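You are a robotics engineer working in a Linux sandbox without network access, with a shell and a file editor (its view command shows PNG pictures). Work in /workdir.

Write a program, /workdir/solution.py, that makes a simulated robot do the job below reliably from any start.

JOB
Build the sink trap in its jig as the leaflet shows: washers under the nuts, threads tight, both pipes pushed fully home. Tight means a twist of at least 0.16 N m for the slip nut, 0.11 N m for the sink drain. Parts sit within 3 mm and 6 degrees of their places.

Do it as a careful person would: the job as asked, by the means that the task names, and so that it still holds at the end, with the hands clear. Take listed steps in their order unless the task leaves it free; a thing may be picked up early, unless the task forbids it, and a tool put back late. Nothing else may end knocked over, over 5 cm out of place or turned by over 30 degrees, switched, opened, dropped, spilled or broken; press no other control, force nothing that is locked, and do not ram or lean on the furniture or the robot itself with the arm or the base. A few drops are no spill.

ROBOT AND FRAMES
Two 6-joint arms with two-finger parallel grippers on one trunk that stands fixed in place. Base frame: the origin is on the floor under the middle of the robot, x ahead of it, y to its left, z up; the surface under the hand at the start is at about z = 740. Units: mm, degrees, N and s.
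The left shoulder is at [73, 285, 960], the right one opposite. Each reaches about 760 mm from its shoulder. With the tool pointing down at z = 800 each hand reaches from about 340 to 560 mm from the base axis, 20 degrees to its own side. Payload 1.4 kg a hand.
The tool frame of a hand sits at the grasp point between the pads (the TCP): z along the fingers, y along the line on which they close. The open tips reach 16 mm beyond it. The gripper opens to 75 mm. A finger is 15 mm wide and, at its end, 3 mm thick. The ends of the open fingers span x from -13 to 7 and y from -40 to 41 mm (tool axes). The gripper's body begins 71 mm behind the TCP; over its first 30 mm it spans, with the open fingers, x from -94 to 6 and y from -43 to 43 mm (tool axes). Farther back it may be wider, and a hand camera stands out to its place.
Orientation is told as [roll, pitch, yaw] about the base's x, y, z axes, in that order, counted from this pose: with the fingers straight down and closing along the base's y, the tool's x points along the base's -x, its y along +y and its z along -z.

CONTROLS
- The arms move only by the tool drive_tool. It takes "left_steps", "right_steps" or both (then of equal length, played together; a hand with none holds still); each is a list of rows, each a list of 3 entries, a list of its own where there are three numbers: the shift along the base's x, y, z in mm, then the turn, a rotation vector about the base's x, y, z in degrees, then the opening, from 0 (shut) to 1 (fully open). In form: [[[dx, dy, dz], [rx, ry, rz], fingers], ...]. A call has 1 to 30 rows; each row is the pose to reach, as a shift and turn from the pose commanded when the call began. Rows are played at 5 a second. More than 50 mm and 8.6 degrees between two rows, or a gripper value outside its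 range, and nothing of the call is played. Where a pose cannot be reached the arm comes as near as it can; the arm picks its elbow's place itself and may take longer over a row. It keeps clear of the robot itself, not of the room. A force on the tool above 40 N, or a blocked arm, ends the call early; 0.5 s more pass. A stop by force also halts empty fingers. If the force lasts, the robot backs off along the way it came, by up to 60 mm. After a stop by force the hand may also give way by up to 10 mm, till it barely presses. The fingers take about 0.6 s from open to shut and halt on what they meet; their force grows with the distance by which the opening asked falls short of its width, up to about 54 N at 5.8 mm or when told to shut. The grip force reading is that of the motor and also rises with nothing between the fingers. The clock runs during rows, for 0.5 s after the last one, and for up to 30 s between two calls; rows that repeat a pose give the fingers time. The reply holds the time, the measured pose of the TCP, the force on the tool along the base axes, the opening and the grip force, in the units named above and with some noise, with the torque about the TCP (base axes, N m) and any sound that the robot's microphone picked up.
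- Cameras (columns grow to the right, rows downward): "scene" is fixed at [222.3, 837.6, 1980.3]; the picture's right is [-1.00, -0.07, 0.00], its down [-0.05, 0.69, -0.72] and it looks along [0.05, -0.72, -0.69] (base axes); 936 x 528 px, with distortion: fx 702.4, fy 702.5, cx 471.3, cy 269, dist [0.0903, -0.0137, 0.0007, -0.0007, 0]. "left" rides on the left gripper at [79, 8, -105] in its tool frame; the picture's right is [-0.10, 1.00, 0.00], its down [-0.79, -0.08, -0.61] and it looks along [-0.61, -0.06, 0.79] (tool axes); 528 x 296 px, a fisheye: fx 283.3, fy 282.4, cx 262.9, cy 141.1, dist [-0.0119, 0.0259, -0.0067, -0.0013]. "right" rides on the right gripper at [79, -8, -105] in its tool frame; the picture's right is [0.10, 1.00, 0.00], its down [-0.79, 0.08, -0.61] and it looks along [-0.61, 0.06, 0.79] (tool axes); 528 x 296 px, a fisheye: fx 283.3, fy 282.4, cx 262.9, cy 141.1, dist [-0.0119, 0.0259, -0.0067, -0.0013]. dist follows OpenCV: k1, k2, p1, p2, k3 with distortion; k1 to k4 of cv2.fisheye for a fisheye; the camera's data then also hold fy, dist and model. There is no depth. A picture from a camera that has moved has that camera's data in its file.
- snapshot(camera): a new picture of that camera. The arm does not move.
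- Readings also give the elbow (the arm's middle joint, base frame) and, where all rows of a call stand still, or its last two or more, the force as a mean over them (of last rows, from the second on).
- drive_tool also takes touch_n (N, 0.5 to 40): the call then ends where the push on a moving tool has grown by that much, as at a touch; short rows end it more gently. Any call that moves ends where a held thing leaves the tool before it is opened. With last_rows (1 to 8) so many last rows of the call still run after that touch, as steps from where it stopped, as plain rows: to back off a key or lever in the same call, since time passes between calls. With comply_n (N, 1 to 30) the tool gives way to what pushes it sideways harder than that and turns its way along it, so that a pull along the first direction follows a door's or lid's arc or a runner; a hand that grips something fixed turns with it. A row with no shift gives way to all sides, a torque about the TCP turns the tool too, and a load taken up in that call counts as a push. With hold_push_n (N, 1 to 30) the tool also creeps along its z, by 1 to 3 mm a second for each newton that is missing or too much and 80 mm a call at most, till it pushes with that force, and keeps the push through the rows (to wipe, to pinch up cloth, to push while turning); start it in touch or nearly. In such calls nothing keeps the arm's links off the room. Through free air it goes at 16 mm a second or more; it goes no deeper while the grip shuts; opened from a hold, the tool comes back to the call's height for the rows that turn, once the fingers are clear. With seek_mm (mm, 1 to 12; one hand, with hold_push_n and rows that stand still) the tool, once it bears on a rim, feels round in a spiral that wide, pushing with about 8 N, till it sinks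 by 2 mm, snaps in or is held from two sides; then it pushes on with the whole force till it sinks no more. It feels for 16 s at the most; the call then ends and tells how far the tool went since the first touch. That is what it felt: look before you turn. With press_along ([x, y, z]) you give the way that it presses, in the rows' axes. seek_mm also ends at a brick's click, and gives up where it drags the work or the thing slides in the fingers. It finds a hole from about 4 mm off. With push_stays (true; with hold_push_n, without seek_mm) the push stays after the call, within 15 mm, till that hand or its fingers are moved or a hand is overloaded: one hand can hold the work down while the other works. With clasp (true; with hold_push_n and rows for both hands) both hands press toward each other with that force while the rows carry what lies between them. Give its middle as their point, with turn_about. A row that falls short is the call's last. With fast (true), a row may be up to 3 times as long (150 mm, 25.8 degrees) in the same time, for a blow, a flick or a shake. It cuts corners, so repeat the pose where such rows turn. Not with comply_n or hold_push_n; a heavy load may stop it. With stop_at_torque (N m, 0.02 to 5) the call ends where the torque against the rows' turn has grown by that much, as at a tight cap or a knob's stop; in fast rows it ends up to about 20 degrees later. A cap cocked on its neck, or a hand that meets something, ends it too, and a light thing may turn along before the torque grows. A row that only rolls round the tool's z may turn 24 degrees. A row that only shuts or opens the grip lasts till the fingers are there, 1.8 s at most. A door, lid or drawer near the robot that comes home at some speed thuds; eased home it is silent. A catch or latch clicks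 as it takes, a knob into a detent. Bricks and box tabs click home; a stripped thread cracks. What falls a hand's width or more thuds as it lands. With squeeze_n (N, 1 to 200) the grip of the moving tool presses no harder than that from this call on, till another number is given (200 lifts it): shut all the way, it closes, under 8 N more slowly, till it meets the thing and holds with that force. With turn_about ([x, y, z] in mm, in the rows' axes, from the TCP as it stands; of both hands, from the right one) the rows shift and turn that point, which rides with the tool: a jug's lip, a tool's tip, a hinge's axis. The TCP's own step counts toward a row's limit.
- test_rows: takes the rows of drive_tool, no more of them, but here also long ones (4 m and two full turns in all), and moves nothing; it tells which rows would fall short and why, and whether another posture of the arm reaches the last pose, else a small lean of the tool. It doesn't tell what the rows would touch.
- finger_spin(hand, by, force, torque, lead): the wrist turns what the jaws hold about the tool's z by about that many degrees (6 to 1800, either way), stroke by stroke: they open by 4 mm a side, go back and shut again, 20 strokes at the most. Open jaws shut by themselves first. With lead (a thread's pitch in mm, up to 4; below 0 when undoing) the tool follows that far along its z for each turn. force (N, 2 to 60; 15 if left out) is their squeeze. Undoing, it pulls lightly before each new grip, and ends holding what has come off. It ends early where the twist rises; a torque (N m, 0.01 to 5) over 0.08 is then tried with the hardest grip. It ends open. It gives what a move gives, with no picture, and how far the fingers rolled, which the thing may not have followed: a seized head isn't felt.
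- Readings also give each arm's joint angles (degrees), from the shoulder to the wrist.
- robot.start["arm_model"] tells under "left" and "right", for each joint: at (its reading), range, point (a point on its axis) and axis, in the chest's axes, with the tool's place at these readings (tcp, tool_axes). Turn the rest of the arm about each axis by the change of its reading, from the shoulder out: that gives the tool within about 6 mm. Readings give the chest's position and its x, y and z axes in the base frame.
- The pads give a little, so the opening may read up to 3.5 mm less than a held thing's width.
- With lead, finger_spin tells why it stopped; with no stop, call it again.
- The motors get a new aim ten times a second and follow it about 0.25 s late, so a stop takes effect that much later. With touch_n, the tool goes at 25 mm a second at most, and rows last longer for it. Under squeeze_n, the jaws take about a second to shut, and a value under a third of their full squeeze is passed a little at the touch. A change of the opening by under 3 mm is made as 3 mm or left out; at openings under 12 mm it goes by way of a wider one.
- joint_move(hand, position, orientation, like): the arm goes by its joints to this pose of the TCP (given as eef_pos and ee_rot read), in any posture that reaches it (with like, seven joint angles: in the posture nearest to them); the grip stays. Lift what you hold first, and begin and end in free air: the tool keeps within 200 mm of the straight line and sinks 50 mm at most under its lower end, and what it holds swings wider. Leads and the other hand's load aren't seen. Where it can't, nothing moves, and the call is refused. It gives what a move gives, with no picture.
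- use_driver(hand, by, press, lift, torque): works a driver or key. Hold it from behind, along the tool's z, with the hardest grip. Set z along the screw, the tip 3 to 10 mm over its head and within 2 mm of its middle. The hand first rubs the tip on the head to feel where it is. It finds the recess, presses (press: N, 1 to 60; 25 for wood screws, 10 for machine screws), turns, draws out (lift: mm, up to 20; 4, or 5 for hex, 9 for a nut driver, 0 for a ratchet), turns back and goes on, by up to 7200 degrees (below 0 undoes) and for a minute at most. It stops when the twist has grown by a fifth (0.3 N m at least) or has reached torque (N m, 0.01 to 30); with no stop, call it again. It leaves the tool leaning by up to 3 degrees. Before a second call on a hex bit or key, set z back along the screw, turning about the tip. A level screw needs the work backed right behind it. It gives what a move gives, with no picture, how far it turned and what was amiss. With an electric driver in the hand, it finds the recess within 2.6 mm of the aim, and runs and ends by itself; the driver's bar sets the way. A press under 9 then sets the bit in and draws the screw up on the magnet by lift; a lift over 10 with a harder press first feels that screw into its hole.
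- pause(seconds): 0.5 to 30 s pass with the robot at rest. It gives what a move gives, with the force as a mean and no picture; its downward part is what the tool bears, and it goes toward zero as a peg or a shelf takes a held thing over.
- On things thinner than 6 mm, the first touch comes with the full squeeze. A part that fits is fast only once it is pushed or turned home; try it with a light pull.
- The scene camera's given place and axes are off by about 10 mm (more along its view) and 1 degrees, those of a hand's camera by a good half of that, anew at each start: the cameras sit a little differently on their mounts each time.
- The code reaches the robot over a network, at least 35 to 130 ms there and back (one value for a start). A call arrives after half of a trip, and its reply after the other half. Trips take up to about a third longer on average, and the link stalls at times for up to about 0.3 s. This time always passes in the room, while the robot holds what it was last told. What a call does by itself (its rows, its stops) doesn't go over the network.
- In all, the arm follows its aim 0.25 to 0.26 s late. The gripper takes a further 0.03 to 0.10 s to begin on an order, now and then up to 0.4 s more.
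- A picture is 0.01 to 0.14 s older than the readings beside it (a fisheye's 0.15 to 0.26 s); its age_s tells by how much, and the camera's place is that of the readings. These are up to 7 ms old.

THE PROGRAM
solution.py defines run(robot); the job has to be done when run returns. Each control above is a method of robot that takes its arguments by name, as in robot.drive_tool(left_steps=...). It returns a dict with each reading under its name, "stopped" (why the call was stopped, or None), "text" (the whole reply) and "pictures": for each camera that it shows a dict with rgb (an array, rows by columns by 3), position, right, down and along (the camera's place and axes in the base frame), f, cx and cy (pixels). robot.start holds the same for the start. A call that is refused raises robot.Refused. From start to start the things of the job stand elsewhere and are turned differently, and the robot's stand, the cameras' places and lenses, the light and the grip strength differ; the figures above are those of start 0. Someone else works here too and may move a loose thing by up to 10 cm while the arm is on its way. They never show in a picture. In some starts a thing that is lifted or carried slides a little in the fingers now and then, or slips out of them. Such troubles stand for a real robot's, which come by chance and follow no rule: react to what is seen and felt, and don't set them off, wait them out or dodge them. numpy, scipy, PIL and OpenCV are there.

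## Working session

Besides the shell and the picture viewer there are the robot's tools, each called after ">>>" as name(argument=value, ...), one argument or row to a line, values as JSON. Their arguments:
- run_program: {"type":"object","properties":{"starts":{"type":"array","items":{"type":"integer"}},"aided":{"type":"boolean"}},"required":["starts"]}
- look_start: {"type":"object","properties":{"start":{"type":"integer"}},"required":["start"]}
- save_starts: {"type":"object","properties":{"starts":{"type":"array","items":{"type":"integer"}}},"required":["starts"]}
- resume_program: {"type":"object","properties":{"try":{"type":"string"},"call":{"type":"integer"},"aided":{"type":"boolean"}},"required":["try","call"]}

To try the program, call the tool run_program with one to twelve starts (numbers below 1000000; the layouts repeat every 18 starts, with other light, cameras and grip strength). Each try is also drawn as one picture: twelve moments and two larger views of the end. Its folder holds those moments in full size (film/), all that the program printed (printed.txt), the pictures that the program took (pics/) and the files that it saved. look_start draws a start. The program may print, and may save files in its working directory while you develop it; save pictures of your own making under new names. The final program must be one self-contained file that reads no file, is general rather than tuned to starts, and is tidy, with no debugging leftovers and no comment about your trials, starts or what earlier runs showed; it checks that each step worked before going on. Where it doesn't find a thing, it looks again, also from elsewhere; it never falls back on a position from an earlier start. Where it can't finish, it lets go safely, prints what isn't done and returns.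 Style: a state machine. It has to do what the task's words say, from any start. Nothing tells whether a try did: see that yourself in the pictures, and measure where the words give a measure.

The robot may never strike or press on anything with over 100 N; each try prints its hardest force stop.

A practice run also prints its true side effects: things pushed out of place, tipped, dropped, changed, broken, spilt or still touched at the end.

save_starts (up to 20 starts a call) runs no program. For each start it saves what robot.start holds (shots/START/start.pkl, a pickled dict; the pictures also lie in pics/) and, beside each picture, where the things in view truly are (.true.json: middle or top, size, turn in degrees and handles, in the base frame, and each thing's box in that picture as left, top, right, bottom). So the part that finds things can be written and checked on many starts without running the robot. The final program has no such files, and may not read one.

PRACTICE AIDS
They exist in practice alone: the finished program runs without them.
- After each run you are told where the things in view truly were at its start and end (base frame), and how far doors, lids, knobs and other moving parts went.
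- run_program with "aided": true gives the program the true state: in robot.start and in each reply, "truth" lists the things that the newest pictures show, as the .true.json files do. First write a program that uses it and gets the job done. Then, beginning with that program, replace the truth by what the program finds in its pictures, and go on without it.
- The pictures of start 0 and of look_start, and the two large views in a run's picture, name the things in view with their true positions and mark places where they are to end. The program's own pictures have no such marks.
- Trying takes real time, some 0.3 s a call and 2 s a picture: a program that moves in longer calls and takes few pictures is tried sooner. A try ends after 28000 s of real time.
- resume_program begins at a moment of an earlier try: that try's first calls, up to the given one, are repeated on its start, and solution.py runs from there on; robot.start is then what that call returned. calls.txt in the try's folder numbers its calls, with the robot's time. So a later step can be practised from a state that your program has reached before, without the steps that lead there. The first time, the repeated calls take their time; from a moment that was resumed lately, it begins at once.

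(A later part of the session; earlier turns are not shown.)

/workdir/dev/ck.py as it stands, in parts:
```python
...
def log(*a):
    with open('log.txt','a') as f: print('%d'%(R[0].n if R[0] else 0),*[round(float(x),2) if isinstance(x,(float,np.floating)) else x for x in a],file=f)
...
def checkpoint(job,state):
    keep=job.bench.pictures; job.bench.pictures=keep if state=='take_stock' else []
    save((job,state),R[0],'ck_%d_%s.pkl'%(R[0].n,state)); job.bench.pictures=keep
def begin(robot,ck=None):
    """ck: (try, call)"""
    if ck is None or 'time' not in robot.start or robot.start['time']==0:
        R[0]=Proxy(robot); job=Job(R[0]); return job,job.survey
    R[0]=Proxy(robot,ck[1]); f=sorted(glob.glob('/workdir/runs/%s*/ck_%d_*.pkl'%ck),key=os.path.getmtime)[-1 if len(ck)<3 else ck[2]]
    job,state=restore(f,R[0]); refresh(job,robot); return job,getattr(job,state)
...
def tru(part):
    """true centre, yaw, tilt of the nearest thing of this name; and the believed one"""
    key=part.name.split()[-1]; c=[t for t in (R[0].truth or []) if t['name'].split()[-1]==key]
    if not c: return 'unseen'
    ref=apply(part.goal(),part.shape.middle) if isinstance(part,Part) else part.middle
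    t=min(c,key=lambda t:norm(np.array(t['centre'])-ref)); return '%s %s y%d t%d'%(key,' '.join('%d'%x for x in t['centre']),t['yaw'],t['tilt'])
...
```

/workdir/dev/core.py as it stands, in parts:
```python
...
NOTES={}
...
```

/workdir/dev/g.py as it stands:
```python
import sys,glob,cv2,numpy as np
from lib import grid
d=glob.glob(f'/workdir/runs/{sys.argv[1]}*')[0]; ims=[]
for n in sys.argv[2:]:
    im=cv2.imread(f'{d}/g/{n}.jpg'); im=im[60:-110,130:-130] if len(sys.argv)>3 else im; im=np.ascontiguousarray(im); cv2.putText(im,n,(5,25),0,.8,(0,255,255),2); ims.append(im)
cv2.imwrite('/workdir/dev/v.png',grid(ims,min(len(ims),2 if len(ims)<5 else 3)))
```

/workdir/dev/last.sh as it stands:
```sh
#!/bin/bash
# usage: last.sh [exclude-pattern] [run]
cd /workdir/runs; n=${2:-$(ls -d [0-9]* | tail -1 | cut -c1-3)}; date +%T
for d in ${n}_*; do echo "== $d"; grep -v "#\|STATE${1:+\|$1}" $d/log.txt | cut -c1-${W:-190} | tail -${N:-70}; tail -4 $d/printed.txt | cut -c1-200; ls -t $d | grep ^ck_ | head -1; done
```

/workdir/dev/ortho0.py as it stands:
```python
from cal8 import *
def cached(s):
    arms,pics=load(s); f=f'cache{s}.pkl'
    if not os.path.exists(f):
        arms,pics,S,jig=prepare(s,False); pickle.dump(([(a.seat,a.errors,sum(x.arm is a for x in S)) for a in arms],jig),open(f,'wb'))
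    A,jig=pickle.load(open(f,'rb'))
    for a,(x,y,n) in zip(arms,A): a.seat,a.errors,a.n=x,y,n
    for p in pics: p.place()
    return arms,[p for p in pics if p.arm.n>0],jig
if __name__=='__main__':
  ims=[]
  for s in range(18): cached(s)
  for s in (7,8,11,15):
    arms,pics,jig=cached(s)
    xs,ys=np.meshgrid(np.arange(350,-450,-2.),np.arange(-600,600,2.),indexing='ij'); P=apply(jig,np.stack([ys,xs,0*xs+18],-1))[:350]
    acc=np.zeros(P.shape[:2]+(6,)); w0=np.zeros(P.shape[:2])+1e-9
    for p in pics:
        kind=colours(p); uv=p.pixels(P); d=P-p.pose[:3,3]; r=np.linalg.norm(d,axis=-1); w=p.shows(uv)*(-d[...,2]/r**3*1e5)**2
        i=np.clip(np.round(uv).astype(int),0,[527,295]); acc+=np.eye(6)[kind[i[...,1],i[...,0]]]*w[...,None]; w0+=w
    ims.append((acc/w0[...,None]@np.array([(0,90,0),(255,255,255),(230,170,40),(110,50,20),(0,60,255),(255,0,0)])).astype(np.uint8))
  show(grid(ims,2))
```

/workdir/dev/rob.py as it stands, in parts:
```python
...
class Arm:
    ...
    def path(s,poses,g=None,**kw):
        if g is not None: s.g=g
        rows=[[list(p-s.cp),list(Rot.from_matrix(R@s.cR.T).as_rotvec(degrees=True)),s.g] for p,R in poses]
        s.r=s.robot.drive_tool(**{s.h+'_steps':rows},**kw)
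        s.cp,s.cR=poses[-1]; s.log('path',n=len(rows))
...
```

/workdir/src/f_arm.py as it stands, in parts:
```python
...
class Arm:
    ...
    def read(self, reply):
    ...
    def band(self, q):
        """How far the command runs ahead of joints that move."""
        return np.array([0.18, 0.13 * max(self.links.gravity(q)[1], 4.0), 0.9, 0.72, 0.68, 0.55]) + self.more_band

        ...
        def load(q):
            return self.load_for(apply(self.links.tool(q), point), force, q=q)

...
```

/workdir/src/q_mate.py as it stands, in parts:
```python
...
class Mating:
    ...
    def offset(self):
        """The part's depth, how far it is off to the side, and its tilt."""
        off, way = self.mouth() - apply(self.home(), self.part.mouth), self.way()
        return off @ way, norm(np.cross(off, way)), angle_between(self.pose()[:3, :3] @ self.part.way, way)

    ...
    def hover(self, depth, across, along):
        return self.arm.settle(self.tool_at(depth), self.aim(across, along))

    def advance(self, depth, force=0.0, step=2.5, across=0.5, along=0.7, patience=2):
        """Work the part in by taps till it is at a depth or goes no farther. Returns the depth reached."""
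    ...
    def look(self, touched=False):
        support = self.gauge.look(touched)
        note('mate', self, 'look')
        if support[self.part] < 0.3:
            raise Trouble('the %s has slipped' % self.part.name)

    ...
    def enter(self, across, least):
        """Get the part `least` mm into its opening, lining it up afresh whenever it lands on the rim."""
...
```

```bash
cd /workdir; cat src/j_space.py src/e_kin.py src/d_hand.py; sed -n 1,227p src/i_find.py
```

```text
# ---------------------------------------------------------------- keeping clear of things

FAR, ROOMY = 40.0, 22.0
LEVERS = np.radians([650.0, 600.0, 450.0, 260.0, 200.0, 110.0])  # mm that the hand moves for a degree of each joint
LINK_BALLS = {1: [(0, 0, 80, 42), (0, 0, 140, 40), (0, 0, 200, 40), (0, 0, 264, 46)],
              2: [(-45, 0, 55, 40), (-60, 0, 105, 36), (-60, 0, 150, 36), (-60, 0, 195, 36), (-60, 0, 245, 46)],
              3: [(0, 0, 37, 40), (0, 0, 74, 46)]}
TRUNK = Thing('trunk', Shape([Box((-90, -440, 805), (168, 440, 905)), Box((-110, -65, 890), (20, 65, 1600))], (0, 0, 900), 700, 5.0),
              pose=IDENTITY)


def moved_balls(T, balls):
    balls = np.asarray(balls, float)
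    P = apply(T, balls[:, :3])
    return np.concatenate([P, np.broadcast_to(balls[:, 3:], P.shape[:-1] + (1,))], -1)


def load_balls(thing, hold):
    """Balls that cover a thing held at pose `hold` in the tool's frame."""
    P = thing.shape.surface(14.0 if thing.shape.radius > 40 else 10.0)
    return moved_balls(hold, np.hstack([P, np.ones((len(P), 1))]))


def tool_balls(arm, opening=None):
    """Balls, in the tool's frame, that cover the hand and what it holds now."""
    balls = hand_balls(arm.side, arm.opening if opening is None else opening)
    return balls if arm.held is None else np.vstack([balls, load_balls(arm.held, arm.hold)])


def arm_balls(arm, q, on_tool):
    """The balls of the links, then those on the tool, in the base frame, for true joint angles q."""
    F = arm.links.frames(q)
    return np.concatenate([moved_balls(F[k], balls) for k, balls in LINK_BALLS.items()] + [moved_balls(F[-1], on_tool)], -2)


def ball_thing(balls):
    middle = balls[:, :3].mean(0)
    radius = np.max(np.linalg.norm(balls[:, :3] - middle, axis=1) + balls[:, 3])
    return Thing('arm', Shape([Balls(balls)], middle, radius, 2.0), pose=IDENTITY)


def ball_things(balls):
    """An arm's balls as two obstacles: its links and its hand."""
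    return [ball_thing(group) for group in np.split(balls, [sum(map(len, LINK_BALLS.values()))])]


def gaps(balls, things):
    """The least distance, up to FAR, from each set of balls to the table and the things."""
    P, r = balls[..., :3], balls[..., 3]
    gap = np.minimum(P[..., 2] - TABLE_Z - r, FAR)
    for thing in things:
        near = np.linalg.norm(P - thing.middle, axis=-1) - r < thing.shape.radius + FAR
        if near.any():
            gap[near] = np.minimum(gap[near], thing.distance(P[near]) - r[near])
    return gap.min(-1)


def ball_gap(some, others):
    some, others = some.reshape(-1, 4), others.reshape(-1, 4)
    return (cdist(some[:, :3], others[:, :3]) - some[:, 3:] - others[:, 3]).min()


def travel(a, b):
    """A measure, in mm, of the way between two sets of joint angles."""
    return np.linalg.norm((np.asarray(b) - a) * LEVERS, axis=-1)


def cheapest_route(start, moves, is_goal, effort=4000):
    """Best-first search that tests a move only once it looks best. Returns the moves' details, or None.

    moves(state) yields (cost, estimate of the rest, next state, test); test() gives None or (further cost, detail).
    """
    order = itertools.count()
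    heap, reached = [(0.0, next(order), 0.0, start, None, [])], set()
    while heap and effort > 0:
        estimate, _, cost, state, test, route = heapq.heappop(heap)
        if state in reached:
            continue
        if test is not None:
            effort -= 1
            result = test()
            if result is not None:
                heapq.heappush(heap, (estimate + result[0], next(order), cost + result[0], state, None, route + [result[1]]))
        elif is_goal(state):
            return route
        else:
            reached.add(state)
            for step, rest, following, test in moves(state):
                heapq.heappush(heap, (cost + step + rest, next(order), cost + step, following, test, route))
    return None


def find_path(arm, start, goal, on_tool, things, chance):
    """Joint angles to pass through from start to goal, with room to spare except close to the two ends."""
    ends = np.array([start, goal])
    tight = gaps(arm_balls(arm, ends, on_tool), things) - 1.5
    tools = arm.links.tool(ends)
    backed = [shift(0, 0, up) @ tools @ shift(0, 0, -back) for up, back in ((50, 0), (0, 50), (40, 40), (110, 0), (80, 60), (170, 50))]
    homes = [[q[0], *HOME[1:]] for q in ends] + [[q[0], -25, 90, *q[3:]] for q in ends]
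    centres = np.vstack([ends, homes])
    scattered = centres[chance.integers(len(centres), size=60)] + chance.normal(size=(60, 6)) * [15, 15, 15, 20, 20, 30]
    vias = np.vstack([arm.links.joints(np.vstack(backed)), homes, scattered])
    vias = vias[joint_margin(vias) > 3]
    nodes = np.vstack([ends, vias[gaps(arm_balls(arm, vias, on_tool), things) > ROOMY + 5]])

    def test(i, j):
        Q = np.linspace(nodes[i], nodes[j], int(travel(nodes[i], nodes[j]) / 12) + 2)
        needed = np.minimum(ROOMY, np.min([gap + 0.08 * travel(end, Q) for gap, end in zip(tight, ends)], 0))
        return (0.0, nodes[j]) if np.all(gaps(arm_balls(arm, Q, on_tool), things) > needed) else None

    def moves(i):
        for j, (step, rest) in enumerate(zip(travel(nodes[i], nodes), travel(nodes[1], nodes))):
            yield step + 40, rest, j, functools.partial(test, i, j)

    return cheapest_route(0, moves, lambda i: i == 1, 300)


def outward(azimuth, tilt, roll=0.0):
    """Orientation of a tool that leans from straight down toward an azimuth."""
    return rot_z(azimuth) @ rot_y(-np.asarray(tilt, float)) @ TOOL_DOWN @ rot_z(roll)


def viewpoints(arm, target, near, far, dip, chance, count=2500):
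    """True joint angles at which the camera sees a target `dip` degrees beyond the fingertips, and their ranges."""
    R = outward(heading(target - arm.links.base) + chance.uniform(-55, 55, count), chance.uniform(-25, 45, count),
                chance.uniform(-45, 45, count))
    ranges = chance.uniform(near, far, count)
    seen = apply(arm.seat @ rot_x(dip), ranges[:, None] * UP)
    Q = arm.links.joints(shift(target) @ R @ shift(-seen))
    usable = joint_margin(Q) > 4
    return Q[usable], ranges[usable]


# ---------------------------------------------------------------- arm kinematics

TOOL_DOWN = np.diag([-1.0, 1.0, -1.0, 1.0])
JOINT_LOW = np.array([-148.0, -88.0, 22.0, -88.0, 3.0, -118.0])
JOINT_HIGH = np.array([173.0, 118.0, 175.0, 88.0, 177.0, 118.0])
WRIST_TO_TCP = np.array([44.0, 0.0, 166.3])
UPPER_ARM, FOREARM, WRIST_LINK = 264.0, np.array([-60.0, 0.0, 245.0]), 74.0
STIFFNESS = np.radians([80.0, 80.0, 80.0, 10.0, 10.0, 10.0])  # N m per degree


class Kinematics:
    """One arm's links. side is +1 for the right arm and -1 for its mirror image, the left one."""

    def __init__(self, side):
        self.side = side
        self.base = np.array([60.0, -300.0 * side, 960.0])

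    def frames(self, q):
        s, q = self.side, np.moveaxis(np.asarray(q, float), -1, 0)
        F = [shift(self.base) @ rot_z(s * q[0])]
        for link in (shift(20, 0, 0) @ rot_y(q[1]), shift(0, 0, UPPER_ARM) @ rot_y(q[2]), shift(FOREARM) @ rot_y(q[3]),
                     shift(0, 0, WRIST_LINK) @ rot_x(s * (q[4] - 90)), rot_z(s * q[5]), shift(WRIST_TO_TCP)):
            F.append(F[-1] @ link)
        return F

    def tool(self, q):
        return self.frames(q)[-1]

    def axes(self, F):
        signs = (self.side, 1, 1, 1, self.side, self.side)
        return [sign * f[..., :3, column] for f, sign, column in zip(F, signs, (2, 1, 1, 1, 0, 2))]

    def jacobian(self, q, point):
        """Shift of a point that rides with the tool (mm) and turn of the tool (degrees) for each degree of each joint."""
        F = self.frames(q)
        axes = np.array(self.axes(F))
        return np.hstack([np.radians(np.cross(axes, point - np.array([f[:3, 3] for f in F[:6]]))), axes]).T

    def gravity(self, q):
        """Rough torque of the arm's weight on each joint, N m."""
        F = self.frames(q)
        masses = ((1, 1.3, (0, 0, 132, 1)), (2, 1.0, (-50, 0, 130, 1)), (3, 0.45, (0, 0, 55, 1)), (5, 1.0, (10, 0, 60, 1)))
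        middles = [(k, mass, F[k] @ middle) for k, mass, middle in masses]
        torques = []
        for j, axis in enumerate(self.axes(F)):
            moment = sum(mass * (middle - F[j][..., 3]) for k, mass, middle in middles if k >= j)
            torques.append(9.81e-3 * (axis[..., 1] * moment[..., 0] - axis[..., 0] * moment[..., 1]))
        return np.stack(torques, -1)

    def joints(self, T):
        """Joint angles for tool poses; a pose too far away gives a stretched elbow, beyond its range."""
        s = self.side
        wrist = T[..., :3, 3] - T[..., :3, :3] @ WRIST_TO_TCP - self.base
        azimuth = np.degrees(np.arctan2(wrist[..., 1], wrist[..., 0]))
        M = rot_z(-azimuth) @ T
        sway = np.degrees(np.arcsin(np.clip(-M[..., 1, 2], -1, 1)))
        pitch = (np.degrees(np.arctan2(M[..., 0, 2], M[..., 2, 2])) + 60) % 360 - 60
        roll = np.degrees(np.arctan2(M[..., 1, 0], M[..., 1, 1]))
        r = np.hypot(wrist[..., 0], wrist[..., 1]) - 20 - WRIST_LINK * np.sin(np.radians(pitch))
        z = wrist[..., 2] - WRIST_LINK * np.cos(np.radians(pitch))
        a, b = UPPER_ARM, norm(FOREARM)
        cosine = (r * r + z * z - a * a - b * b) / (2 * a * b)
        bend = np.arccos(np.clip(cosine, -1, 1))
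        shoulder = np.degrees(np.arctan2(r, z) - np.arctan2(b * np.sin(bend), a + b * np.cos(bend)))
        elbow = np.degrees(bend + np.arctan2(-FOREARM[0], FOREARM[2])) - 100 * np.maximum(cosine - 1, 0)
        return np.stack([s * azimuth, shoulder, elbow, pitch - shoulder - elbow, 90 + s * sway, s * roll], -1)


def joint_margin(q):
    return np.minimum(q - JOINT_LOW, JOINT_HIGH - q).min(-1)


# How an arm truly stands differs from its readings by joint offsets, by the give of its gears under the
# motors' torque, and by their play.
ARM_ERROR_SPREAD = np.array([2.5] * 6 + [0.02, 0.03, 0.04, 0.3, 0.3, 0.2] + [0.08, 0.02, 0.02, 0.05, 0.06, 0.06])


def arm_bends(errors, gravity, lead):
    give, play = errors[6:12] + [0.06, 0.06, 0.06, 0.5, 0.5, 0.5], errors[12:] + [0.08, 0, 0, 0, 0.02, 0.02]
    torque = gravity - [0, 9, 5, 0, 0, 0] - STIFFNESS * lead
    return errors[:6] + give * torque - play * np.clip(np.divide(lead, [0.25, 1.2, 0.8, 0.7, 0.7, 0.5]), -1, 1)


# ---------------------------------------------------------------- the gripper
# Finger points are (x, u, z) in the tool's frame, with u counted outward from the pad.

FULL_OPENING = 75.0
FINGER_TIP = [(-17.6, 0.5, 1.9), (-4.4, 0.1, 14.5), (7.4, 0.5, 16.0), (6.5, 3.0, 14.5), (6.65, 7.65, -12.5)]
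FINGER_EDGES = {-1: [(-46.6, 1.9, -35.6)] + FINGER_TIP + [(6.4, 23.7, -50.1), (3.8, 25.7, -63.0)],
                1: [(-55.2, 1.8, -46.2)] + FINGER_TIP + [(7.1, 24.7, -55.1), (6.8, 25.0, -62.0)]}
SLIDER_EDGES = ([(7.25, -8.0, -64.9), (7.25, -33.0, -64.9)], [(3.3, -35.3, -65.1), (1.5, -35.3, -71.7)])
FINGER_BALLS = np.array([  # x, u, z, radius
    (5.3, 1.6, 14.3, 1.7), (1.0, 1.6, 14.0, 1.7), (-3.2, 1.6, 13.3, 1.7),
    (4.8, 2.1, 9.5, 2.2), (-1.5, 2.1, 9.0, 2.2), (-7.5, 2.1, 8.0, 2.2),
    (4.3, 2.7, 3.0, 2.7), (-5.0, 2.7, 2.5, 2.7), (-14.0, 2.7, 1.5, 2.7),
    (3.6, 3.5, -5.0, 3.5), (-8.0, 3.5, -5.0, 3.5), (-19.0, 3.5, -5.5, 3.5),
    (2.5, 4.6, -15.0, 4.7), (-11.0, 4.6, -15.0, 4.7), (-25.0, 4.6, -15.0, 4.7),
    (0.5, 7.0, -27.0, 7.5), (-16.0, 7.0, -27.0, 7.5), (-32.0, 7.0, -27.0, 7.5),
    (-2.0, 10.5, -41.0, 10.5), (-21.0, 10.5, -41.0, 10.5), (-40.0, 10.5, -41.0, 10.5),
    (-3.0, 14.0, -57.0, 14.0), (-29.0, 14.0, -57.0, 14.0), (-55.0, 14.0, -57.0, 14.0), (-78.0, 13.0, -68.0, 15.0)])
BODY_BALLS = np.array([(x, y, -78.0, 17.0) for x in (-82, -56, -30, -4) for y in (-32, -11, 11, 32)]
                      + [(-44, 0, -105, 36), (-44, 0, -135, 36), (15, 0, -118, 15), (42, 0, -118, 14), (62, 0, -116, 14)])


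def finger_points(points, side, finger, opening):
    P = np.array(points, float)
    P[..., 1] = side * finger * (P[..., 1] + opening / 2)
    return P


def nominal_seat(side):
    """The hand camera's pose in the tool's frame, as designed."""
    return shift(79, -8 * side, -105) @ rot_z(90 - 5.6 * side) @ rot_x(-37.75)


def finger_shape(side, opening):
    lines = [finger_points(FINGER_EDGES[finger], side, finger, opening) for finger in (-1, 1)]
    lines += [finger_points(edge, side, -1, opening) for edge in SLIDER_EDGES]
    return Shape([Lines(*map(list, lines))], (0, 0, -20), 1.0)


def hand_blocks(side, opening):
    """Corners of convex blocks that cover what the hand's own camera sees of it."""
    blocks = [[(x, y, z) for x in (-94, 9) for y in (-47, 47) for z in (-71, -100)],
              finger_points([(x, u, z) for x in (-15, 7.5) for u in (-35.5, 25) for z in (-64.8, -80)], side, -1, opening),
              finger_points([(x, u, z) for x in (-94, -70) for u in (-35.5, 25) for z in (-64.8, -80)], side, 1, opening)]
    for finger, edge in FINGER_EDGES.items():
        blocks.append(finger_points(FINGER_TIP, side, finger, opening))
        upper = edge[:2] + edge[5:] + [(-70, 2, -63), (-70, 25, -63), (7, 25, -72), (7, 3, -63)]
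        blocks.append(finger_points(upper, side, finger, opening))
    return [np.array(block, float) for block in blocks]


@functools.lru_cache(maxsize=200)
def hand_balls(side, opening):
    """Balls (x, y, z, radius) that cover the gripper and its camera."""
    fingers = [finger_points(FINGER_BALLS, side, finger, opening) for finger in (-1, 1)]
    return np.vstack(fingers + [BODY_BALLS, [(83, -8 * side, -110, 24)]])


# ---------------------------------------------------------------- finding things

class Thing:
    """Something on the table. tilts are the turns about its x in which it can come to rest, the usual one first."""

    def __init__(self, name, shape, colour=CHROME, tilts=(0,), is_round=True, pose=None):
        self.name, self.shape, self.colour, self.tilts, self.is_round, self.pose = name, shape, colour, tilts, is_round, pose

    @property
    def middle(self):
        return apply(self.pose, self.shape.middle)

    def rides_on(self, thing):
        return self is thing

    def resting(self, tilt):
        """Its pose when it rests with this tilt, its middle over the origin."""
        T = rot_x(tilt) @ shift(-self.shape.middle)
        return shift(0, 0, -apply(T, self.shape.surface(1.5))[:, 2].min()) @ T

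    def distance(self, P):
        return self.shape.distance(apply(inv(self.pose), P))


def evidence(picture, colour):
    """For each pixel, how much it speaks for (up to 1) or against (down to -1) a thing of this colour."""
    votes = np.array([-1, -1, -1, -1, -1, -1, 0], np.float32)
    votes[NEUTRAL] = 0 if colour == BLUE else -1
    votes[NEUTRAL if colour in (WHITE, CHROME) else colour] = 1
    if colour == WHITE:  # white bleeds into its darker surroundings
        return cv2.erode(votes[picture.kind], np.ones((3, 3), np.uint8))
    return votes[picture.kind]


def stencil(xy, cell, half, sure=slice(None)):
    """Weights on a square grid that add up to 1 over the sure points and to -1 over a band round all of them."""
    def covered(points):
        mask = np.zeros((2 * half + 1, 2 * half + 1), np.uint8)
        i = np.clip(np.round(points / cell).astype(int) + half, 0, 2 * half)
        mask[i[:, 1], i[:, 0]] = 1
        return cv2.morphologyEx(mask, cv2.MORPH_CLOSE, np.ones((3, 3), np.uint8))

    whole, band = covered(xy), cv2.getStructuringElement(cv2.MORPH_ELLIPSE, (7, 7))
    outside, inside = cv2.dilate(whole, band) - whole, covered(xy[sure]) * (1 - 0.6 * cv2.erode(whole, band))
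    return (inside / inside.sum() - outside / outside.sum()).astype(np.float32)


def seen_from_above(P):
    """Which of a surface's points are uppermost."""
    cells = np.round((P[:, :2] - P[:, :2].min(0)) / 2.5).astype(int)
    top = np.full(cells.max(0) + 1, -np.inf)
    np.maximum.at(top, tuple(cells.T), P[:, 2])
    return P[:, 2] > top[tuple(cells.T)] - 2


def shine(picture, shape, T):
    """How much lighter than the table the lighter parts of a thing are; this tells white plastic from chrome."""
    P = shape.surface(3.0)
    uv = picture.project(apply(T, P[~shape.hides(P, inv(T)[:3, 3])]))
    uv, green = uv[picture.shows(uv)], picture.rgb[..., 1] + np.float32(4)
    if len(uv) < 10 or not np.any(picture.kind == TABLE):
        return 0.55
    return float(np.log(np.percentile(sample(green, uv[None]), 80) / np.median(green[picture.kind == TABLE])))


class TopView:
    """Where the pictures show a colour, seen from above on one level."""
    CELL = 3.0

    def __init__(self, pictures, colour, jig, height, depth):
        self.turn = rot_z(heading(jig[:3, 0]))
        self.points = apply(jig, plane_grid(np.arange(-580, 581, self.CELL), np.arange(-330, depth, self.CELL), height))
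        votes, weights = 0.0, 1e-3
        for picture in pictures:
            uv, ray = picture.pixels(self.points), self.points - picture.pose[:3, 3]
            trust = np.array([1, 1, 1, 0.1, 1, 1, 0], np.float32)[picture.kind]
            weight = sample(trust, uv) * (1e5 * ray[..., 2] / np.linalg.norm(ray, axis=-1) ** 3) ** 2
            votes, weights = votes + weight * sample(evidence(picture, colour), uv), weights + weight
        self.map = (votes / weights).astype(np.float32)

    def erase(self, thing, margin):
        near = np.linalg.norm(self.points - thing.middle, axis=-1) < thing.shape.radius + margin
        self.map[near] = np.where(thing.distance(self.points[near]) < margin, -1, self.map[near])

    def best_places(self, weights_at, yaws, count, apart):
        """The best (score, pose) pairs for a pattern whose weights are given for each yaw."""
        scores = np.array([cv2.filter2D(self.map, -1, weights_at(yaw), borderType=cv2.BORDER_REPLICATE) for yaw in yaws])
        best, places = scores.max(0), []
        for _ in range(count):
            i = np.unravel_index(np.argmax(best), best.shape)
            places.append((best[i] / 2, shift(*self.points[i][:2], TABLE_Z) @ self.turn @ rot_z(yaws[np.argmax(scores[:, i[0], i[1]])])))
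            best[np.linalg.norm(self.points - self.points[i], axis=-1) < apart] = -2
        return places

    def places_for(self, thing, tilt, count):
        rest = thing.resting(tilt)
        P, half = apply(rest, thing.shape.surface(1.5)), int(thing.shape.radius / self.CELL) + 4
        lopsided = not thing.is_round or tilt % 180
        yaws = np.arange(0, 360, 6 if thing.shape.radius > 40 else 30) if lopsided else [0]
        places = self.best_places(lambda yaw: stencil(apply(rot_z(yaw), P)[:, :2], self.CELL, half), yaws, count, 30)
        return [T @ rest for score, T in places if score > 0.12]


def find_leaflet(pictures, jig):
    """The pose of the leaflet's lower edge."""
    view = TopView(pictures, NEUTRAL, jig, 0, 380)
    grid = view.CELL * plane_grid(np.arange(-85, 86), np.arange(-55, 56), 0)

    def weights_at(yaw):
        x, y, _ = np.moveaxis(apply(rot_z(-yaw), grid), -1, 0)
        inside = (np.abs(x) < 220) & (y > 0) & (y < 40)
        outside = (np.abs(x) < 240) & (np.abs(y) < 30) & ~inside
        return (inside / inside.sum() - outside / outside.sum()).astype(np.float32)

    score, pose = view.best_places(weights_at, np.arange(-30, 31, 2), 1, 0)[0]
    return pose if score > 0.5 else None


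def in_camera(picture, things):
    return [(thing.shape, inv(picture.pose) @ thing.pose) for thing in things]


def silhouette_match(picture, thing, T, others, reach):
    """Slide a thing's silhouette, at pose T in the camera's frame, by up to `reach` mm onto its colour.

    Returns the match (up to 1), the share of the silhouette that could be judged, and the pose.
    """
    cell = np.clip(thing.shape.radius / 35, 1.0, 2.5)
    middle = apply(T, thing.shape.middle)
    facing, depth = swing(UP, middle), norm(middle)
    half, play = int(1.15 * thing.shape.radius / cell) + 4, int(reach / cell)
    P = apply(inv(facing) @ T, thing.shape.surface(1.5))
    mirrors_no_table = seen_from_above(apply(picture.pose @ facing, P)) if thing.colour == CHROME else slice(None)
    weights = stencil(P[:, :2] / P[:, 2:] * depth, cell, half, mirrors_no_table)
    line = cell * np.arange(-half - play, half + play + 1)
    grid = apply(facing, plane_grid(line, line, depth))
    patch = sample(evidence(picture, thing.colour), picture.project(grid))
    known = sample((picture.kind != UNKNOWN).astype(np.float32), picture.project(grid))
    for shape, U in others:
        hidden = shape.hides(apply(inv(U), grid[::3, ::3].reshape(-1, 3) * (1 - 25 / depth)), inv(U)[:3, 3])
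        known[np.kron(hidden.reshape(grid[::3, ::3].shape[:2]), np.ones((3, 3), bool))[:len(line), :len(line)]] = 0
    scores = cv2.matchTemplate(patch * known, weights, cv2.TM_CCORR)
    judged = cv2.matchTemplate(known, np.abs(weights), cv2.TM_CCORR)
    away = np.linalg.norm(plane_grid(*[np.arange(-play, play + 1)] * 2, 0), axis=-1) / max(play, 1)
    i, j = np.unravel_index(np.argmax(scores / (judged + 0.5) - 0.1 * away ** 2), scores.shape)
    return scores[i, j] / (judged[i, j] + 0.05), judged[i, j] / 2, swing(middle, grid[half + i, half + j]) @ T


def locate(thing, guess, pictures, others, reach=20.0, least=0.0, chance=None):
    """Fit a thing, starting from a guess of its pose, in the pictures that show it best. Returns a score and its pose.

    With a source of chance, a poor fit is followed by wider searches.
    """
    shape, middle = thing.shape, apply(guess, thing.shape.middle)
    others = [other for other in others if norm(other.middle - middle) < other.shape.radius + shape.radius + 90]
    skin = apply(guess, shape.surface(8.0))
    worth = {p: np.mean(p.shows(p.pixels(skin))) ** 2 * 300 / max(norm(p.pose[:3, 3] - middle), 150) for p in pictures}
    views = []
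    for p in sorted(pictures, key=worth.get, reverse=True)[:5]:
        if worth[p] > 0.1 * max(worth.values()) > 0:
            match, judged, T = silhouette_match(p, thing, inv(p.pose) @ guess, in_camera(p, others), reach)
            views.append((judged * worth[p] + 1e-6, match, p, p.pose @ T))
    views = sorted(views, key=lambda view: -view[0])[:3]
    if not views:
        return 0.0, guess
    weights, matches, pictures, poses = zip(*[view for view in views if view[0] > 0.2 * views[0][0]])
    match = np.average(matches, weights=weights)
    if match < least:
        return 0.0, guess

    rays = [unit(apply(T, shape.middle) - p.pose[:3, 3]) for p, T in zip(pictures, poses)]
    across = [np.eye(3) - np.outer(ray, ray) for ray in rays]
    prior = np.diag([0.01, 0.01, 0.15])
    centre = np.linalg.solve(prior + sum(across), prior @ middle + sum(A @ p.pose[:3, 3] for A, p in zip(across, pictures)))
    start = shift(centre - middle) @ guess
    slips = [turn_vector(swing(centre - p.pose[:3, 3], ray))@p.pose[:3, :3] for p, ray in zip(pictures, rays)]

    def pose_of(x):
        return about(centre, nudge(x)) @ start

    def poses_of(x):
        return [turn(slip) @ inv(p.pose) @ pose_of(x) for p, slip in zip(pictures, x[6:].reshape(-1, 3))]

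    def outlines_at(x):
        return [Outline(p, shape, T, in_camera(p, others)) for p, T in zip(pictures, poses_of(x))]

    def attempt(x, first_stages):
        for stages in (first_stages, (3, 2)):
            outlines = outlines_at(x)
            x, _ = fit(poses_of, outlines, spread, stages, x)
        return np.average([outline.support(T) for outline, T in zip(outlines, poses_of(x))], weights=weights), x

    first, spread = np.append(np.zeros(6), slips), np.array([10, 10, 4, 3, 3, 8] + [0.5, 0.5, 0.2] * len(pictures))
    support, x = attempt(first, (6, 4))
    for share in (0.4, 0.7, 0.5) if chance else ():
        if support < 0.85:
            found = sought(poses_of, outlines_at(first)[:1], np.diag((share * spread) ** 2), first, chance)
            support, x = max((support, x), attempt(found, (3,)), key=lambda one: one[0])
    match = np.average([silhouette_match(p, thing, T, in_camera(p, others), 2)[0] for p, T in zip(pictures, poses_of(x))], weights=weights)
    light = np.average([shine(p, shape, T) for p, T in zip(pictures, poses_of(x))], weights=weights)
    doubt = {WHITE: 0.6 - light, CHROME: light - 0.5}.get(thing.colour, 0.0)
    return (match + support) / 2 - 0.5 * max(doubt, 0.0), pose_of(x)


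def thread_vote(picture, T, others):
    """Above zero if the tailpiece, at pose T in the camera's frame, shows its thread at its upper end.

    The thread breaks the streaks of light that run along the smooth tube.
    """
    eye = inv(T)[:3, 3]
    around = np.radians(heading(eye)) + np.arcsin(np.linspace(-0.75, 0.75, 21))[:, None]
    light = np.log(picture.rgb.astype(np.float32).mean(2) + 25)
    breaks = []
    for heights in (85 - np.arange(6, 22, 0.5), np.arange(6, 22, 0.5)):
        P = apply(T, np.stack(np.broadcast_arrays(16 * np.cos(around), 16 * np.sin(around), heights), -1))
        uv = picture.project(P)
        seen = picture.shows(uv)
        for shape, U in others:
            seen &= ~shape.hides(apply(inv(U), P.reshape(-1, 3)), inv(U)[:3, 3]).reshape(seen.shape)
        strips = sample(light, uv)[seen.all(1)]
        if len(strips) < 10:
            return 0.0
        steps = np.sqrt(np.abs(strips[:, 4:] - strips[:, :-4]) + 0.004).mean(0) ** 2
        breaks.append(steps[4:15].max() / (steps[19:].mean() + 0.02))
    return float(np.log(breaks[0] / breaks[1]))
```

```bash
cd /workdir; ls dev/*.png dev/*.jpg 2>/dev/null | head -30; cat dev/truth.py; python - <<'E'
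import json,glob
f=sorted(glob.glob('/workdir/shots/3/pics/*scene*.true.json'))[0]
d=json.load(open(f))
for t in (d if isinstance(d,list) else d.get('things',d)): print({k:v for k,v in t.items() if k not in('box',)})
E
N=40 dev/last.sh
```

```text
dev/ov0.png
dev/ov1.png
dev/ov2.png
dev/v.png
import json,os,glob
TRUTH={}
for s in os.listdir('/workdir/shots'):
    for f in glob.glob(f'/workdir/shots/{s}/pics/*.true.json'):
        for t in json.load(open(f))['things']:
            L=TRUTH.setdefault(int(s)%18,[])
            if not any(u['name']==t['name'] and sum(abs(a-b) for a,b in zip(u['centre'],t['centre']))<8 for u in L): L.append(t)
{'name': 'trap bend', 'centre': [462.0, 214.0, 760.0], 'size': [123.0, 43.0, 130.0], 'yaw': -86.0, 'tilt': 87, 'foot_top_z': [734.0, 786.0]}
{'name': 'slip washer', 'centre': [400.0, -109.0, 767.0], 'size': [38.0, 38.0, 10.0], 'yaw': -110.0, 'tilt': 0, 'foot_top_z': [762.0, 772.0]}
{'name': 'slip washer', 'centre': [375.0, -175.0, 767.0], 'size': [38.0, 38.0, 10.0], 'yaw': -110.0, 'tilt': 0, 'foot_top_z': [762.0, 772.0]}
{'name': 'wall flange', 'centre': [515.0, 473.0, 748.0], 'size': [58.0, 58.0, 16.0], 'yaw': 51.0, 'tilt': 0, 'foot_top_z': [740.0, 756.0]}
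{'name': 'tailpiece gasket', 'centre': [351.0, -241.0, 767.0], 'size': [32.0, 32.0, 10.0], 'yaw': -110.0, 'tilt': 0, 'foot_top_z': [762.0, 772.0]}
{'name': 'drain strainer', 'centre': [650.0, -163.0, 757.0], 'size': [42.0, 42.0, 34.0], 'yaw': -48.0, 'tilt': 0, 'foot_top_z': [740.0, 774.0]}
{'name': 'slip nut', 'centre': [326.0, 272.0, 750.0], 'size': [52.0, 52.0, 20.0], 'yaw': 149.0, 'tilt': 0, 'foot_top_z': [740.0, 760.0]}
{'name': 'slip nut', 'centre': [370.0, 443.0, 750.0], 'size': [52.0, 52.0, 20.0], 'yaw': 153.0, 'tilt': 0, 'foot_top_z': [740.0, 760.0]}
{'name': 'chrome tailpiece', 'centre': [613.0, -283.0, 756.0], 'size': [32.0, 32.0, 85.0], 'yaw': 68.0, 'tilt': 90, 'foot_top_z': [740.0, 772.0]}
{'name': 'wall arm', 'centre': [467.0, -449.0, 756.0], 'size': [171.0, 32.0, 91.0], 'yaw': -23.0, 'tilt': 90, 'foot_top_z': [740.0, 772.0]}
{'name': 'sink drain', 'centre': [591.0, 356.0, 759.0], 'size': [58.0, 58.0, 39.0], 'yaw': -114.0, 'tilt': 0, 'foot_top_z': [740.0, 779.0]}
{'name': 'peg board', 'centre': [407.0, -192.0, 757.0], 'size': [220.0, 135.0, 34.0], 'yaw': -110.0, 'tilt': 0, 'foot_top_z': [740.0, 774.0]}
17:26:32
== 052_start3
897    advance 2 depth -5.6 side 3.7 tilt 4.4 F [ 1. -0.  1.] w 30.8
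898    advance 2 depth -5.3 side 4.2 tilt 4.6 F [1. 0. 1.] w 30.8
899    advance 2 depth -5.0 side 3.5 tilt 4.7 F [-1.  0.  1.] w 30.8
900    look depth -4.4 side 0.8 tilt 4.8 F [-1.  0.  1.] w 30.8
900 arm 507 -79 893 y-92 t5 bend 510 25 817 y-90 t4
901 grasp 384.2 left 32.95 32.0 0
920 arm 503 -80 887 y-94 t4 bend 510 25 817 y-90 t4 [ 3.4  2.3  0.4  1.6 -2.9  0.2] [-0.1 -0.1  3.1 -0.   0.4 -4.2]
921 push 4.0 True [ 5. -3. 10.] [ 0.3   0.07 -0.02] -3.07 [ 1.3 -0.6  1.4  0.1  0.6 -0.4]
922 push 8.0 True [ 3. -2. 13.] [0.34 0.08 0.01] -3.07 [ 1.2 -1.2  1.5  0.3  0.4 -0.4]
924 push 12.0 True [ 2. -2. 16.] [0.47 0.14 0.01] -3.11 [ 0.3 -1.3  1.3  0.1  1.2 -0.7]
925 push 16.0 True [-1.  1. 18.] [0.4  0.04 0.01] -3.11 [-0.1 -2.3  1.2  0.2  1.2 -0.8]
927 SOUND heard snap
927 push 20.0 True [-4.  2. 20.] [0.31 0.05 0.01] -3.16 [-1.7 -2.7  0.4  0.2  0.8 -0.7]
928 push 24.0 True [ 1. -2. 25.] [ 0.51  0.15 -0.04] -3.16 [-2.1 -2.1 -1.2  0.5  1.  -0.6]
930 True -3.29 arm 502 -81 885 y-94 t4 bend 509 25 817 y-90 t4 [ 1.1  2.   0.4  1.4 -0.6 -0.1] [ 0.2 -0.1  3.3 -0.1 -0.7 -4.8]
932 STOPPED drive_tool stopped in row 4 (left hand): the arm was blocked; the commanded pose is now the measured one
932 28 stopped in row 4 (left hand): the arm was blocked; the commanded pose is now the measured one [-0.4  0.4  4.5]
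934 STOPPED drive_tool stopped in row 4 (left hand): the arm was blocked; the commanded pose is now the measured one
934 32 stopped in row 4 (left hand): the arm was blocked; the commanded pose is now the measured one [-1.2  0.5  3.1]
936 STOPPED drive_tool stopped in row 3 (left hand): the arm was blocked; the commanded pose is now the measured one
936 36 stopped in row 3 (left hand): the arm was blocked; the commanded pose is now the measured one [-2.6  1.   1.5]
939 roll -0.97
942 roll -1.49
948 roll -0.65
948 -3.37 arm 502 -81 884 y-94 t3 bend 509 25 817 y-90 t3 [ 0.1  1.2  0.5  1.1  0.7 -0. ]
951 -2.87 arm 503 -82 884 y-94 t3 bend 510 25 817 y-90 t3 [0.2 1.3 0.4 1.6 0.4 0.5] [ 0.6  0.1  2.9  0.7 -1.8 -5.1]
951 PLAN wall flange pick l z14 t22 j3=86 o17 | pass>r z3 | place r z3 t75 j3=140 o17
956   spotted wall flange 0.7 [-2.7  0.9 -3.7  0.4 -0.7 -0.5]
962   reached 0.77 [ 0.4  0.2  1.1  0.2 -0.3 -0.2]
963   closed 56.2 58 59.8
965 PLAN wall flange pass>r z3 | place r z3 t75 j3=140 o17
988   reached 0.71 [-1.  -0.2 -0.1 -0.  -0.3 -1.2]
989   closed 56.9 58 59.5
993 PLAN wall flange place r z5 t79 j3=144 o17
996    look depth -58.7 side 4.9 tilt 5.6 F [-3.  0.  2.] w 56.9
1005    look depth -42.7 side 2.3 tilt 7.7 F [-1. -0.  0.] w 56.9
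1014    look depth -37.5 side 3.9 tilt 0.8 F [-0. -1. -0.] w 56.9
1023    look depth -40.0 side 2.2 tilt 1.6 F [-1. -0.  0.] w 56.9
1032    look depth -40.6 side 4.3 tilt 1.2 F [-1. -1.  1.] w 56.9
1032 CK flange 494 -176 912 y-5 t90
ck_1032_place.pkl
```

```bash
cd /workdir; cat dev/leaf0.py; ls start0/pics pics | head -40; ls runs/052_start3 | head -30; cat runs/052_start3/printed.txt | tail
```

```text
from ortho0 import *
for s in (7,8,3,11):
    arms,pics,jig=cached(s)
    xs,ys=np.meshgrid(np.arange(-600,600,3.),np.arange(0,420,3.)); P=apply(jig,np.stack([xs,ys,0*xs],-1))
    acc=0;w0=1e-9
    for p in pics:
        kind,light=colours(p); uv=p.pixels(P); d=P-p.pose[:3,3]; r=np.linalg.norm(d,axis=-1); w=p.shows(uv)*(-d[...,2]/r**3*1e5)**2
        acc=acc+sample(np.where(kind==NEUTRAL,1,-1).astype(np.float32),uv)*w; w0=w0+w
    M=(acc/w0).astype(np.float32); best=(-9,)
    u,v=np.meshgrid(np.arange(-90,91)*3.,np.arange(-45,46)*3.)
    for yaw in range(-24,25,2):
        Q=apply(rot_z(-yaw),np.stack([u,v,0*u],-1)); ins=(abs(Q[...,0])<215)&(Q[...,1]>0)&(Q[...,1]<40); out=(abs(Q[...,0])<235)&(Q[...,1]>-30)&(Q[...,1]<30)&~ins
        R=cv2.filter2D(M,-1,(ins/ins.sum()-out/out.sum()).astype(np.float32),borderType=cv2.BORDER_CONSTANT); i=np.unravel_index(R.argmax(),R.shape)
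        if R[i]>best[0]: best=(R[i],xs[i],ys[i],yaw)
    print(best); L=jig@shift(best[1],best[2],0)@rot_z(best[3]); ims=[]
    p=max(pics,key=lambda p:p.shows(p.pixels(apply(L@rot_x(-30),[(x,0,z) for x in(-215,-100,0,100,215) for z in (0,50,100,150,200)]))).sum())
    sc=Picture(pickle.load(open(glob.glob(f'../runs/01[12]_start{s}/rec.pkl')[0],'rb'))[0][2]['pictures']['scene'])
    for q in (p,sc):
      it=[(q.pixels(apply(L@rot_x(-a),[(x,0,z) for x in(-215,215) for z in range(0,340,20)])),c) for a,c in((20,(255,0,0)),(30,(255,255,0)),(40,(0,0,255)))]
      ims.append(draw(q,it,1) if q is p else draw(q,it,1,box=(sc.pixels(apply(L,(0,0,120))),400,296)))
    globals().setdefault('A',[]).append(np.hstack(ims))
show(grid(A[:3],1))
pics:

start0/pics:
000_left.json
000_left.png
000_right.json
000_right.png
000_scene.json
000_scene.png
calls.txt
ck_1032_place.pkl
ck_951_choose.pkl
ck_951_handle.pkl
ck_951_plan.pkl
ck_965_handle.pkl
ck_965_plan.pkl
ck_993_place.pkl
ck_993_plan.pkl
film
film.png
g
lag.txt
log.txt
pics
printed.txt
solution.py
```

```bash
cd /workdir; ls runs/ | tr '\n' ' '; du -sh runs; df -h /workdir | tail -1; ls runs/052_start3/film runs/052_start3/pics | head -40
```

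```text
002_start1 003_start4 004_start9 005_start9 006_start4 007_start4 008_start4 008_start5 010_start0 011_start0 011_start1 011_start2 011_start3 011_start4 011_start5 011_start6 011_start7 011_start8 012_start10 012_start11 012_start12 012_start13 012_start14 012_start15 012_start16 012_start17 012_start9 013_start0 013_start11 014_start11 014_start15 014_start17 014_start2 014_start7 014_start9 015_start11 016_start11 017_start7 018_start2 018_start7 019_start2 020_start2 021_start2 022_start2 023_start2 024_start2 025_start2 026_start2 027_start2 028_start2 028_start3 028_start4 028_start7 029_start2 029_start3 029_start7 030_start3 031_start3 032_start3 033_start3 034_start3 035_start3 036_start3 037_start3 038_start10 038_start2 038_start3 038_start4 038_start6 038_start7 039_start3 040_start3 041_start3 042_start3 043_start3 044_start3 045_start3 046_start3 047_start3 048_start3 049_start3 050_start3 051_start3 052_start3 2.2G	runs
/dev/vda        252G  3.7G   78G   5% /
runs/052_start3/film:
00_1504s.png
01_1504s.png
02_1585s.png
03_1585s.png
04_1585s.png
05_1585s.png
06_1669s.png
07_1669s.png
08_1669s.png
09_1669s.png
10_1746s.png
11_1746s.png

runs/052_start3/pics:
1003_left.json
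1003_left.png
1012_left.json
1012_left.png
1015_left.json
1015_left.png
1021_left.json
1021_left.png
1024_left.json
1024_left.png
1029_left.json
1029_left.png
1031_left.json
1031_left.png
1033_left.json
1033_left.png
1035_left.json
1035_left.png
1038_left.json
1038_left.png
1040_left.json
1040_left.png
1043_right.json
1043_right.png
1049_right.json
```

View /workdir/start0/pics/000_scene.png

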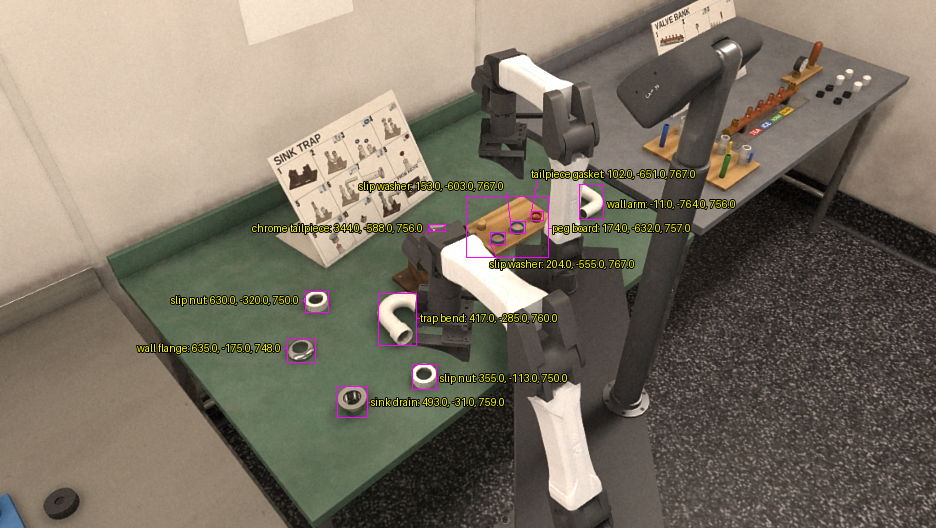

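```bash
cd /workdir; tail -16 runs/052_start3/log.txt | cut -c1-260; cd dev; python g.py 052 1014 1023 1032
```

```text
989   closed 56.9 58 59.5
992 #gauge r flange 0.68/235 drift [0. 0. 0. 0. 0. 0.] flange [ 0.9  0.6 -1.2 -0.  -1.1  0.1]
993 STATE plan wall flange t=1697 cpu=14
993 PLAN wall flange place r z5 t79 j3=144 o17
993 STATE place wall flange t=1697 cpu=15
996 #gauge r jig 0.94/236 bend 0.86/14 washer 0.00/0 washer 0.00/0 nut 0.00/5 nut 0.57/28 tailpiece 0.60/10 arm 0.54/71 flange 0.73/222 drift [ 0.  -0.2 -0.  -0.3 -0.3 -0.1] flange [-0.8 -0.2  0.1  0.2  4.2  0.1] arm [-0.  -0.  -0.1  0.   0.4  0.2] bend [-0.1 
996    look depth -58.7 side 4.9 tilt 5.6 F [-3.  0.  2.] w 56.9
1005 #gauge r jig 0.90/270 bend 0.96/25 washer 0.00/0 washer 0.00/0 nut 0.00/0 nut 0.62/13 tailpiece 0.00/2 arm 0.56/59 flange 0.80/230 drift [-0.2 -0.1  0.1  0.2  0.2 -0.1] flange [-0.3 -0.3  2.   0.3 -9.1  0.2] arm [ 0.   0.  -0.2 -0.   1.   0.2] bend [-0.2 
1005    look depth -42.7 side 2.3 tilt 7.7 F [-1. -0.  0.] w 56.9
1014 #gauge r jig 0.89/245 bend 0.89/9 washer 0.00/0 washer 0.00/0 nut 0.00/0 nut 0.59/22 tailpiece 0.00/0 arm 0.62/52 flange 0.78/219 drift [-0.  -0.  -0.  -0.  -0.  -0.1] flange [0.  0.  0.  0.2 0.2 0.2] arm [-0.  -0.  -0.1 -0.   0.1  0.4] bend [-0.1  0.   0
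1014    look depth -37.5 side 3.9 tilt 0.8 F [-0. -1. -0.] w 56.9
1023 #gauge r jig 0.92/235 bend 0.00/4 washer 0.00/0 washer 0.00/0 nut 0.00/0 nut 0.81/16 tailpiece 0.00/0 arm 0.59/61 flange 0.81/225 drift [-0.  -0.   0.  -0.   0.1 -0.1] flange [-0.   0.   0.   0.1  0.   0.1] arm [-0.  -0.   0.   0.  -0.1  0.1] bend [-0.  -
1023    look depth -40.0 side 2.2 tilt 1.6 F [-1. -0.  0.] w 56.9
1032 #gauge r jig 0.90/237 bend 0.00/5 washer 0.00/0 washer 0.00/0 nut 0.00/0 nut 0.65/31 tailpiece 0.00/0 arm 0.63/49 flange 0.76/232 drift [ 0.1 -0.  -0.   0.  -0.1 -0. ] flange [ 0.   0.  -0.  -0.   0.3  0. ] arm [-0.  -0.  -0.   0.   0.   0.1] bend [-0.  -
1032    look depth -40.6 side 4.3 tilt 1.2 F [-1. -1.  1.] w 56.9
1032 CK flange 494 -176 912 y-5 t90
```

View /workdir/dev/v.png

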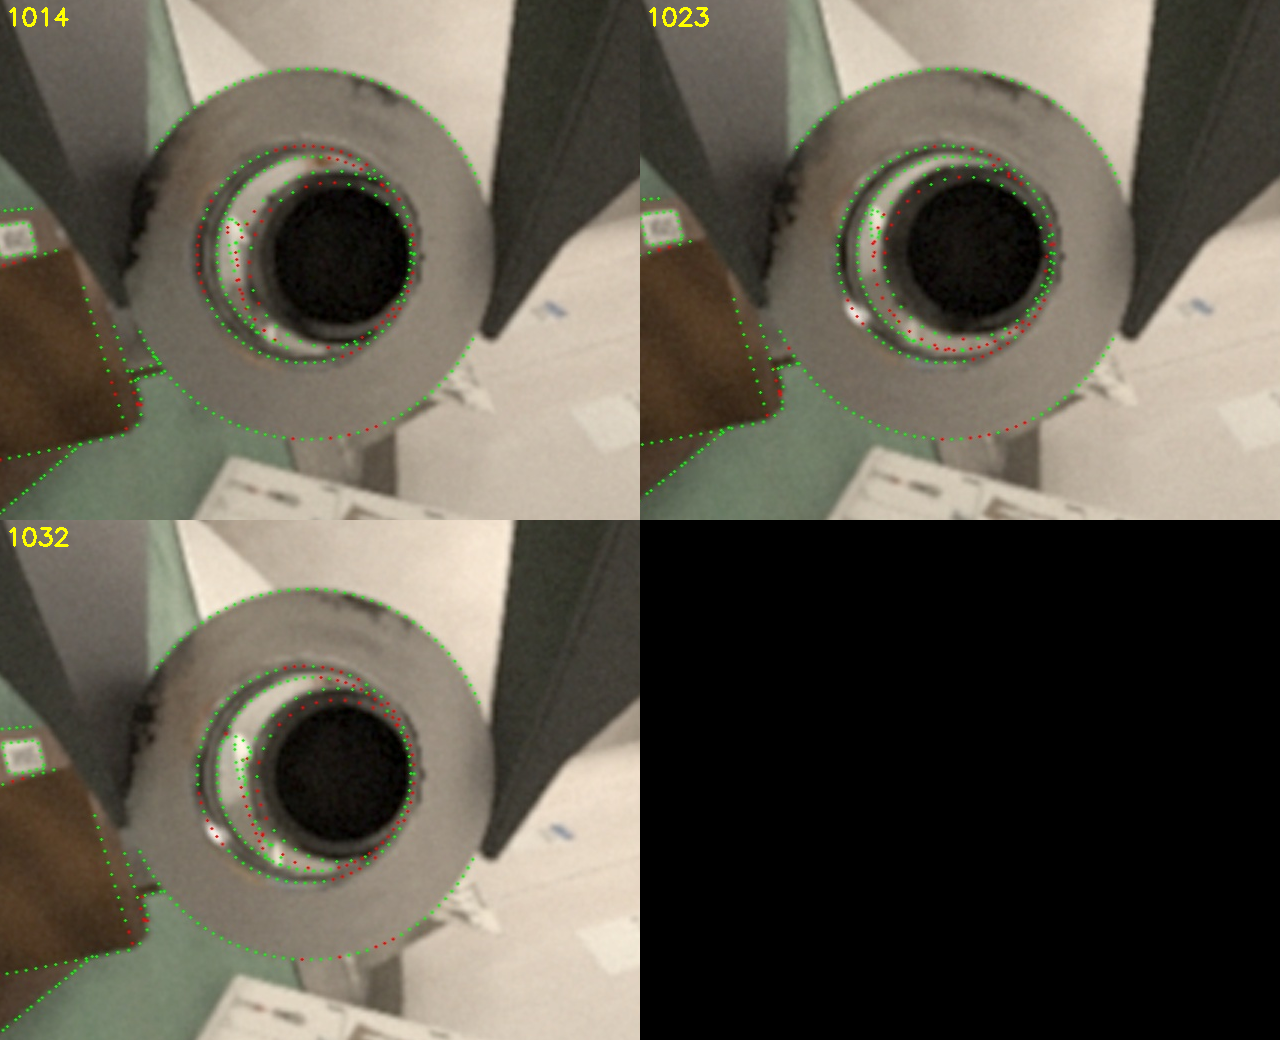

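```bash
cd /workdir; cat > solution.py <<'E'
import sys; sys.path.insert(0,'/workdir/dev')
from ck import *
def run(robot):
    job,state=begin(robot,('052_start3',1032)); b=job.bench; part=job.part; m=job.m; a=m.arm; bend=b.parts[0]; wa=b.parts[6]
    NOTES['tap']=lambda a,c,d:log('tap',c.round(2),d.round(2),'%.1f %.1f %.1f'%m.offset())
    log(a.q,a.more_tap,a.more_band,a.bias,a.band(a.q))
    m.hover(-48,1,2); m.look()
    m.hover(-48,.5,2); m.look(); log(tru(part),tru(wa),tru(bend))
    try:
        m.enter(.5,3.5)
        log(tru(part),tru(wa),tru(bend)); NOTES.pop('tap')
        checkpoint(job,'place')
        m.advance(-20,0,patience=3); m.look(True); log(tru(part),tru(wa),tru(bend))
        m.advance(0,0,patience=3); m.look(True); log(tru(part),tru(wa),tru(bend))
    except Trouble as e: log(e)
    checkpoint(job,'place')
E
python -c "import ast;ast.parse(open('solution.py').read())"
```

```text
(no output)
```

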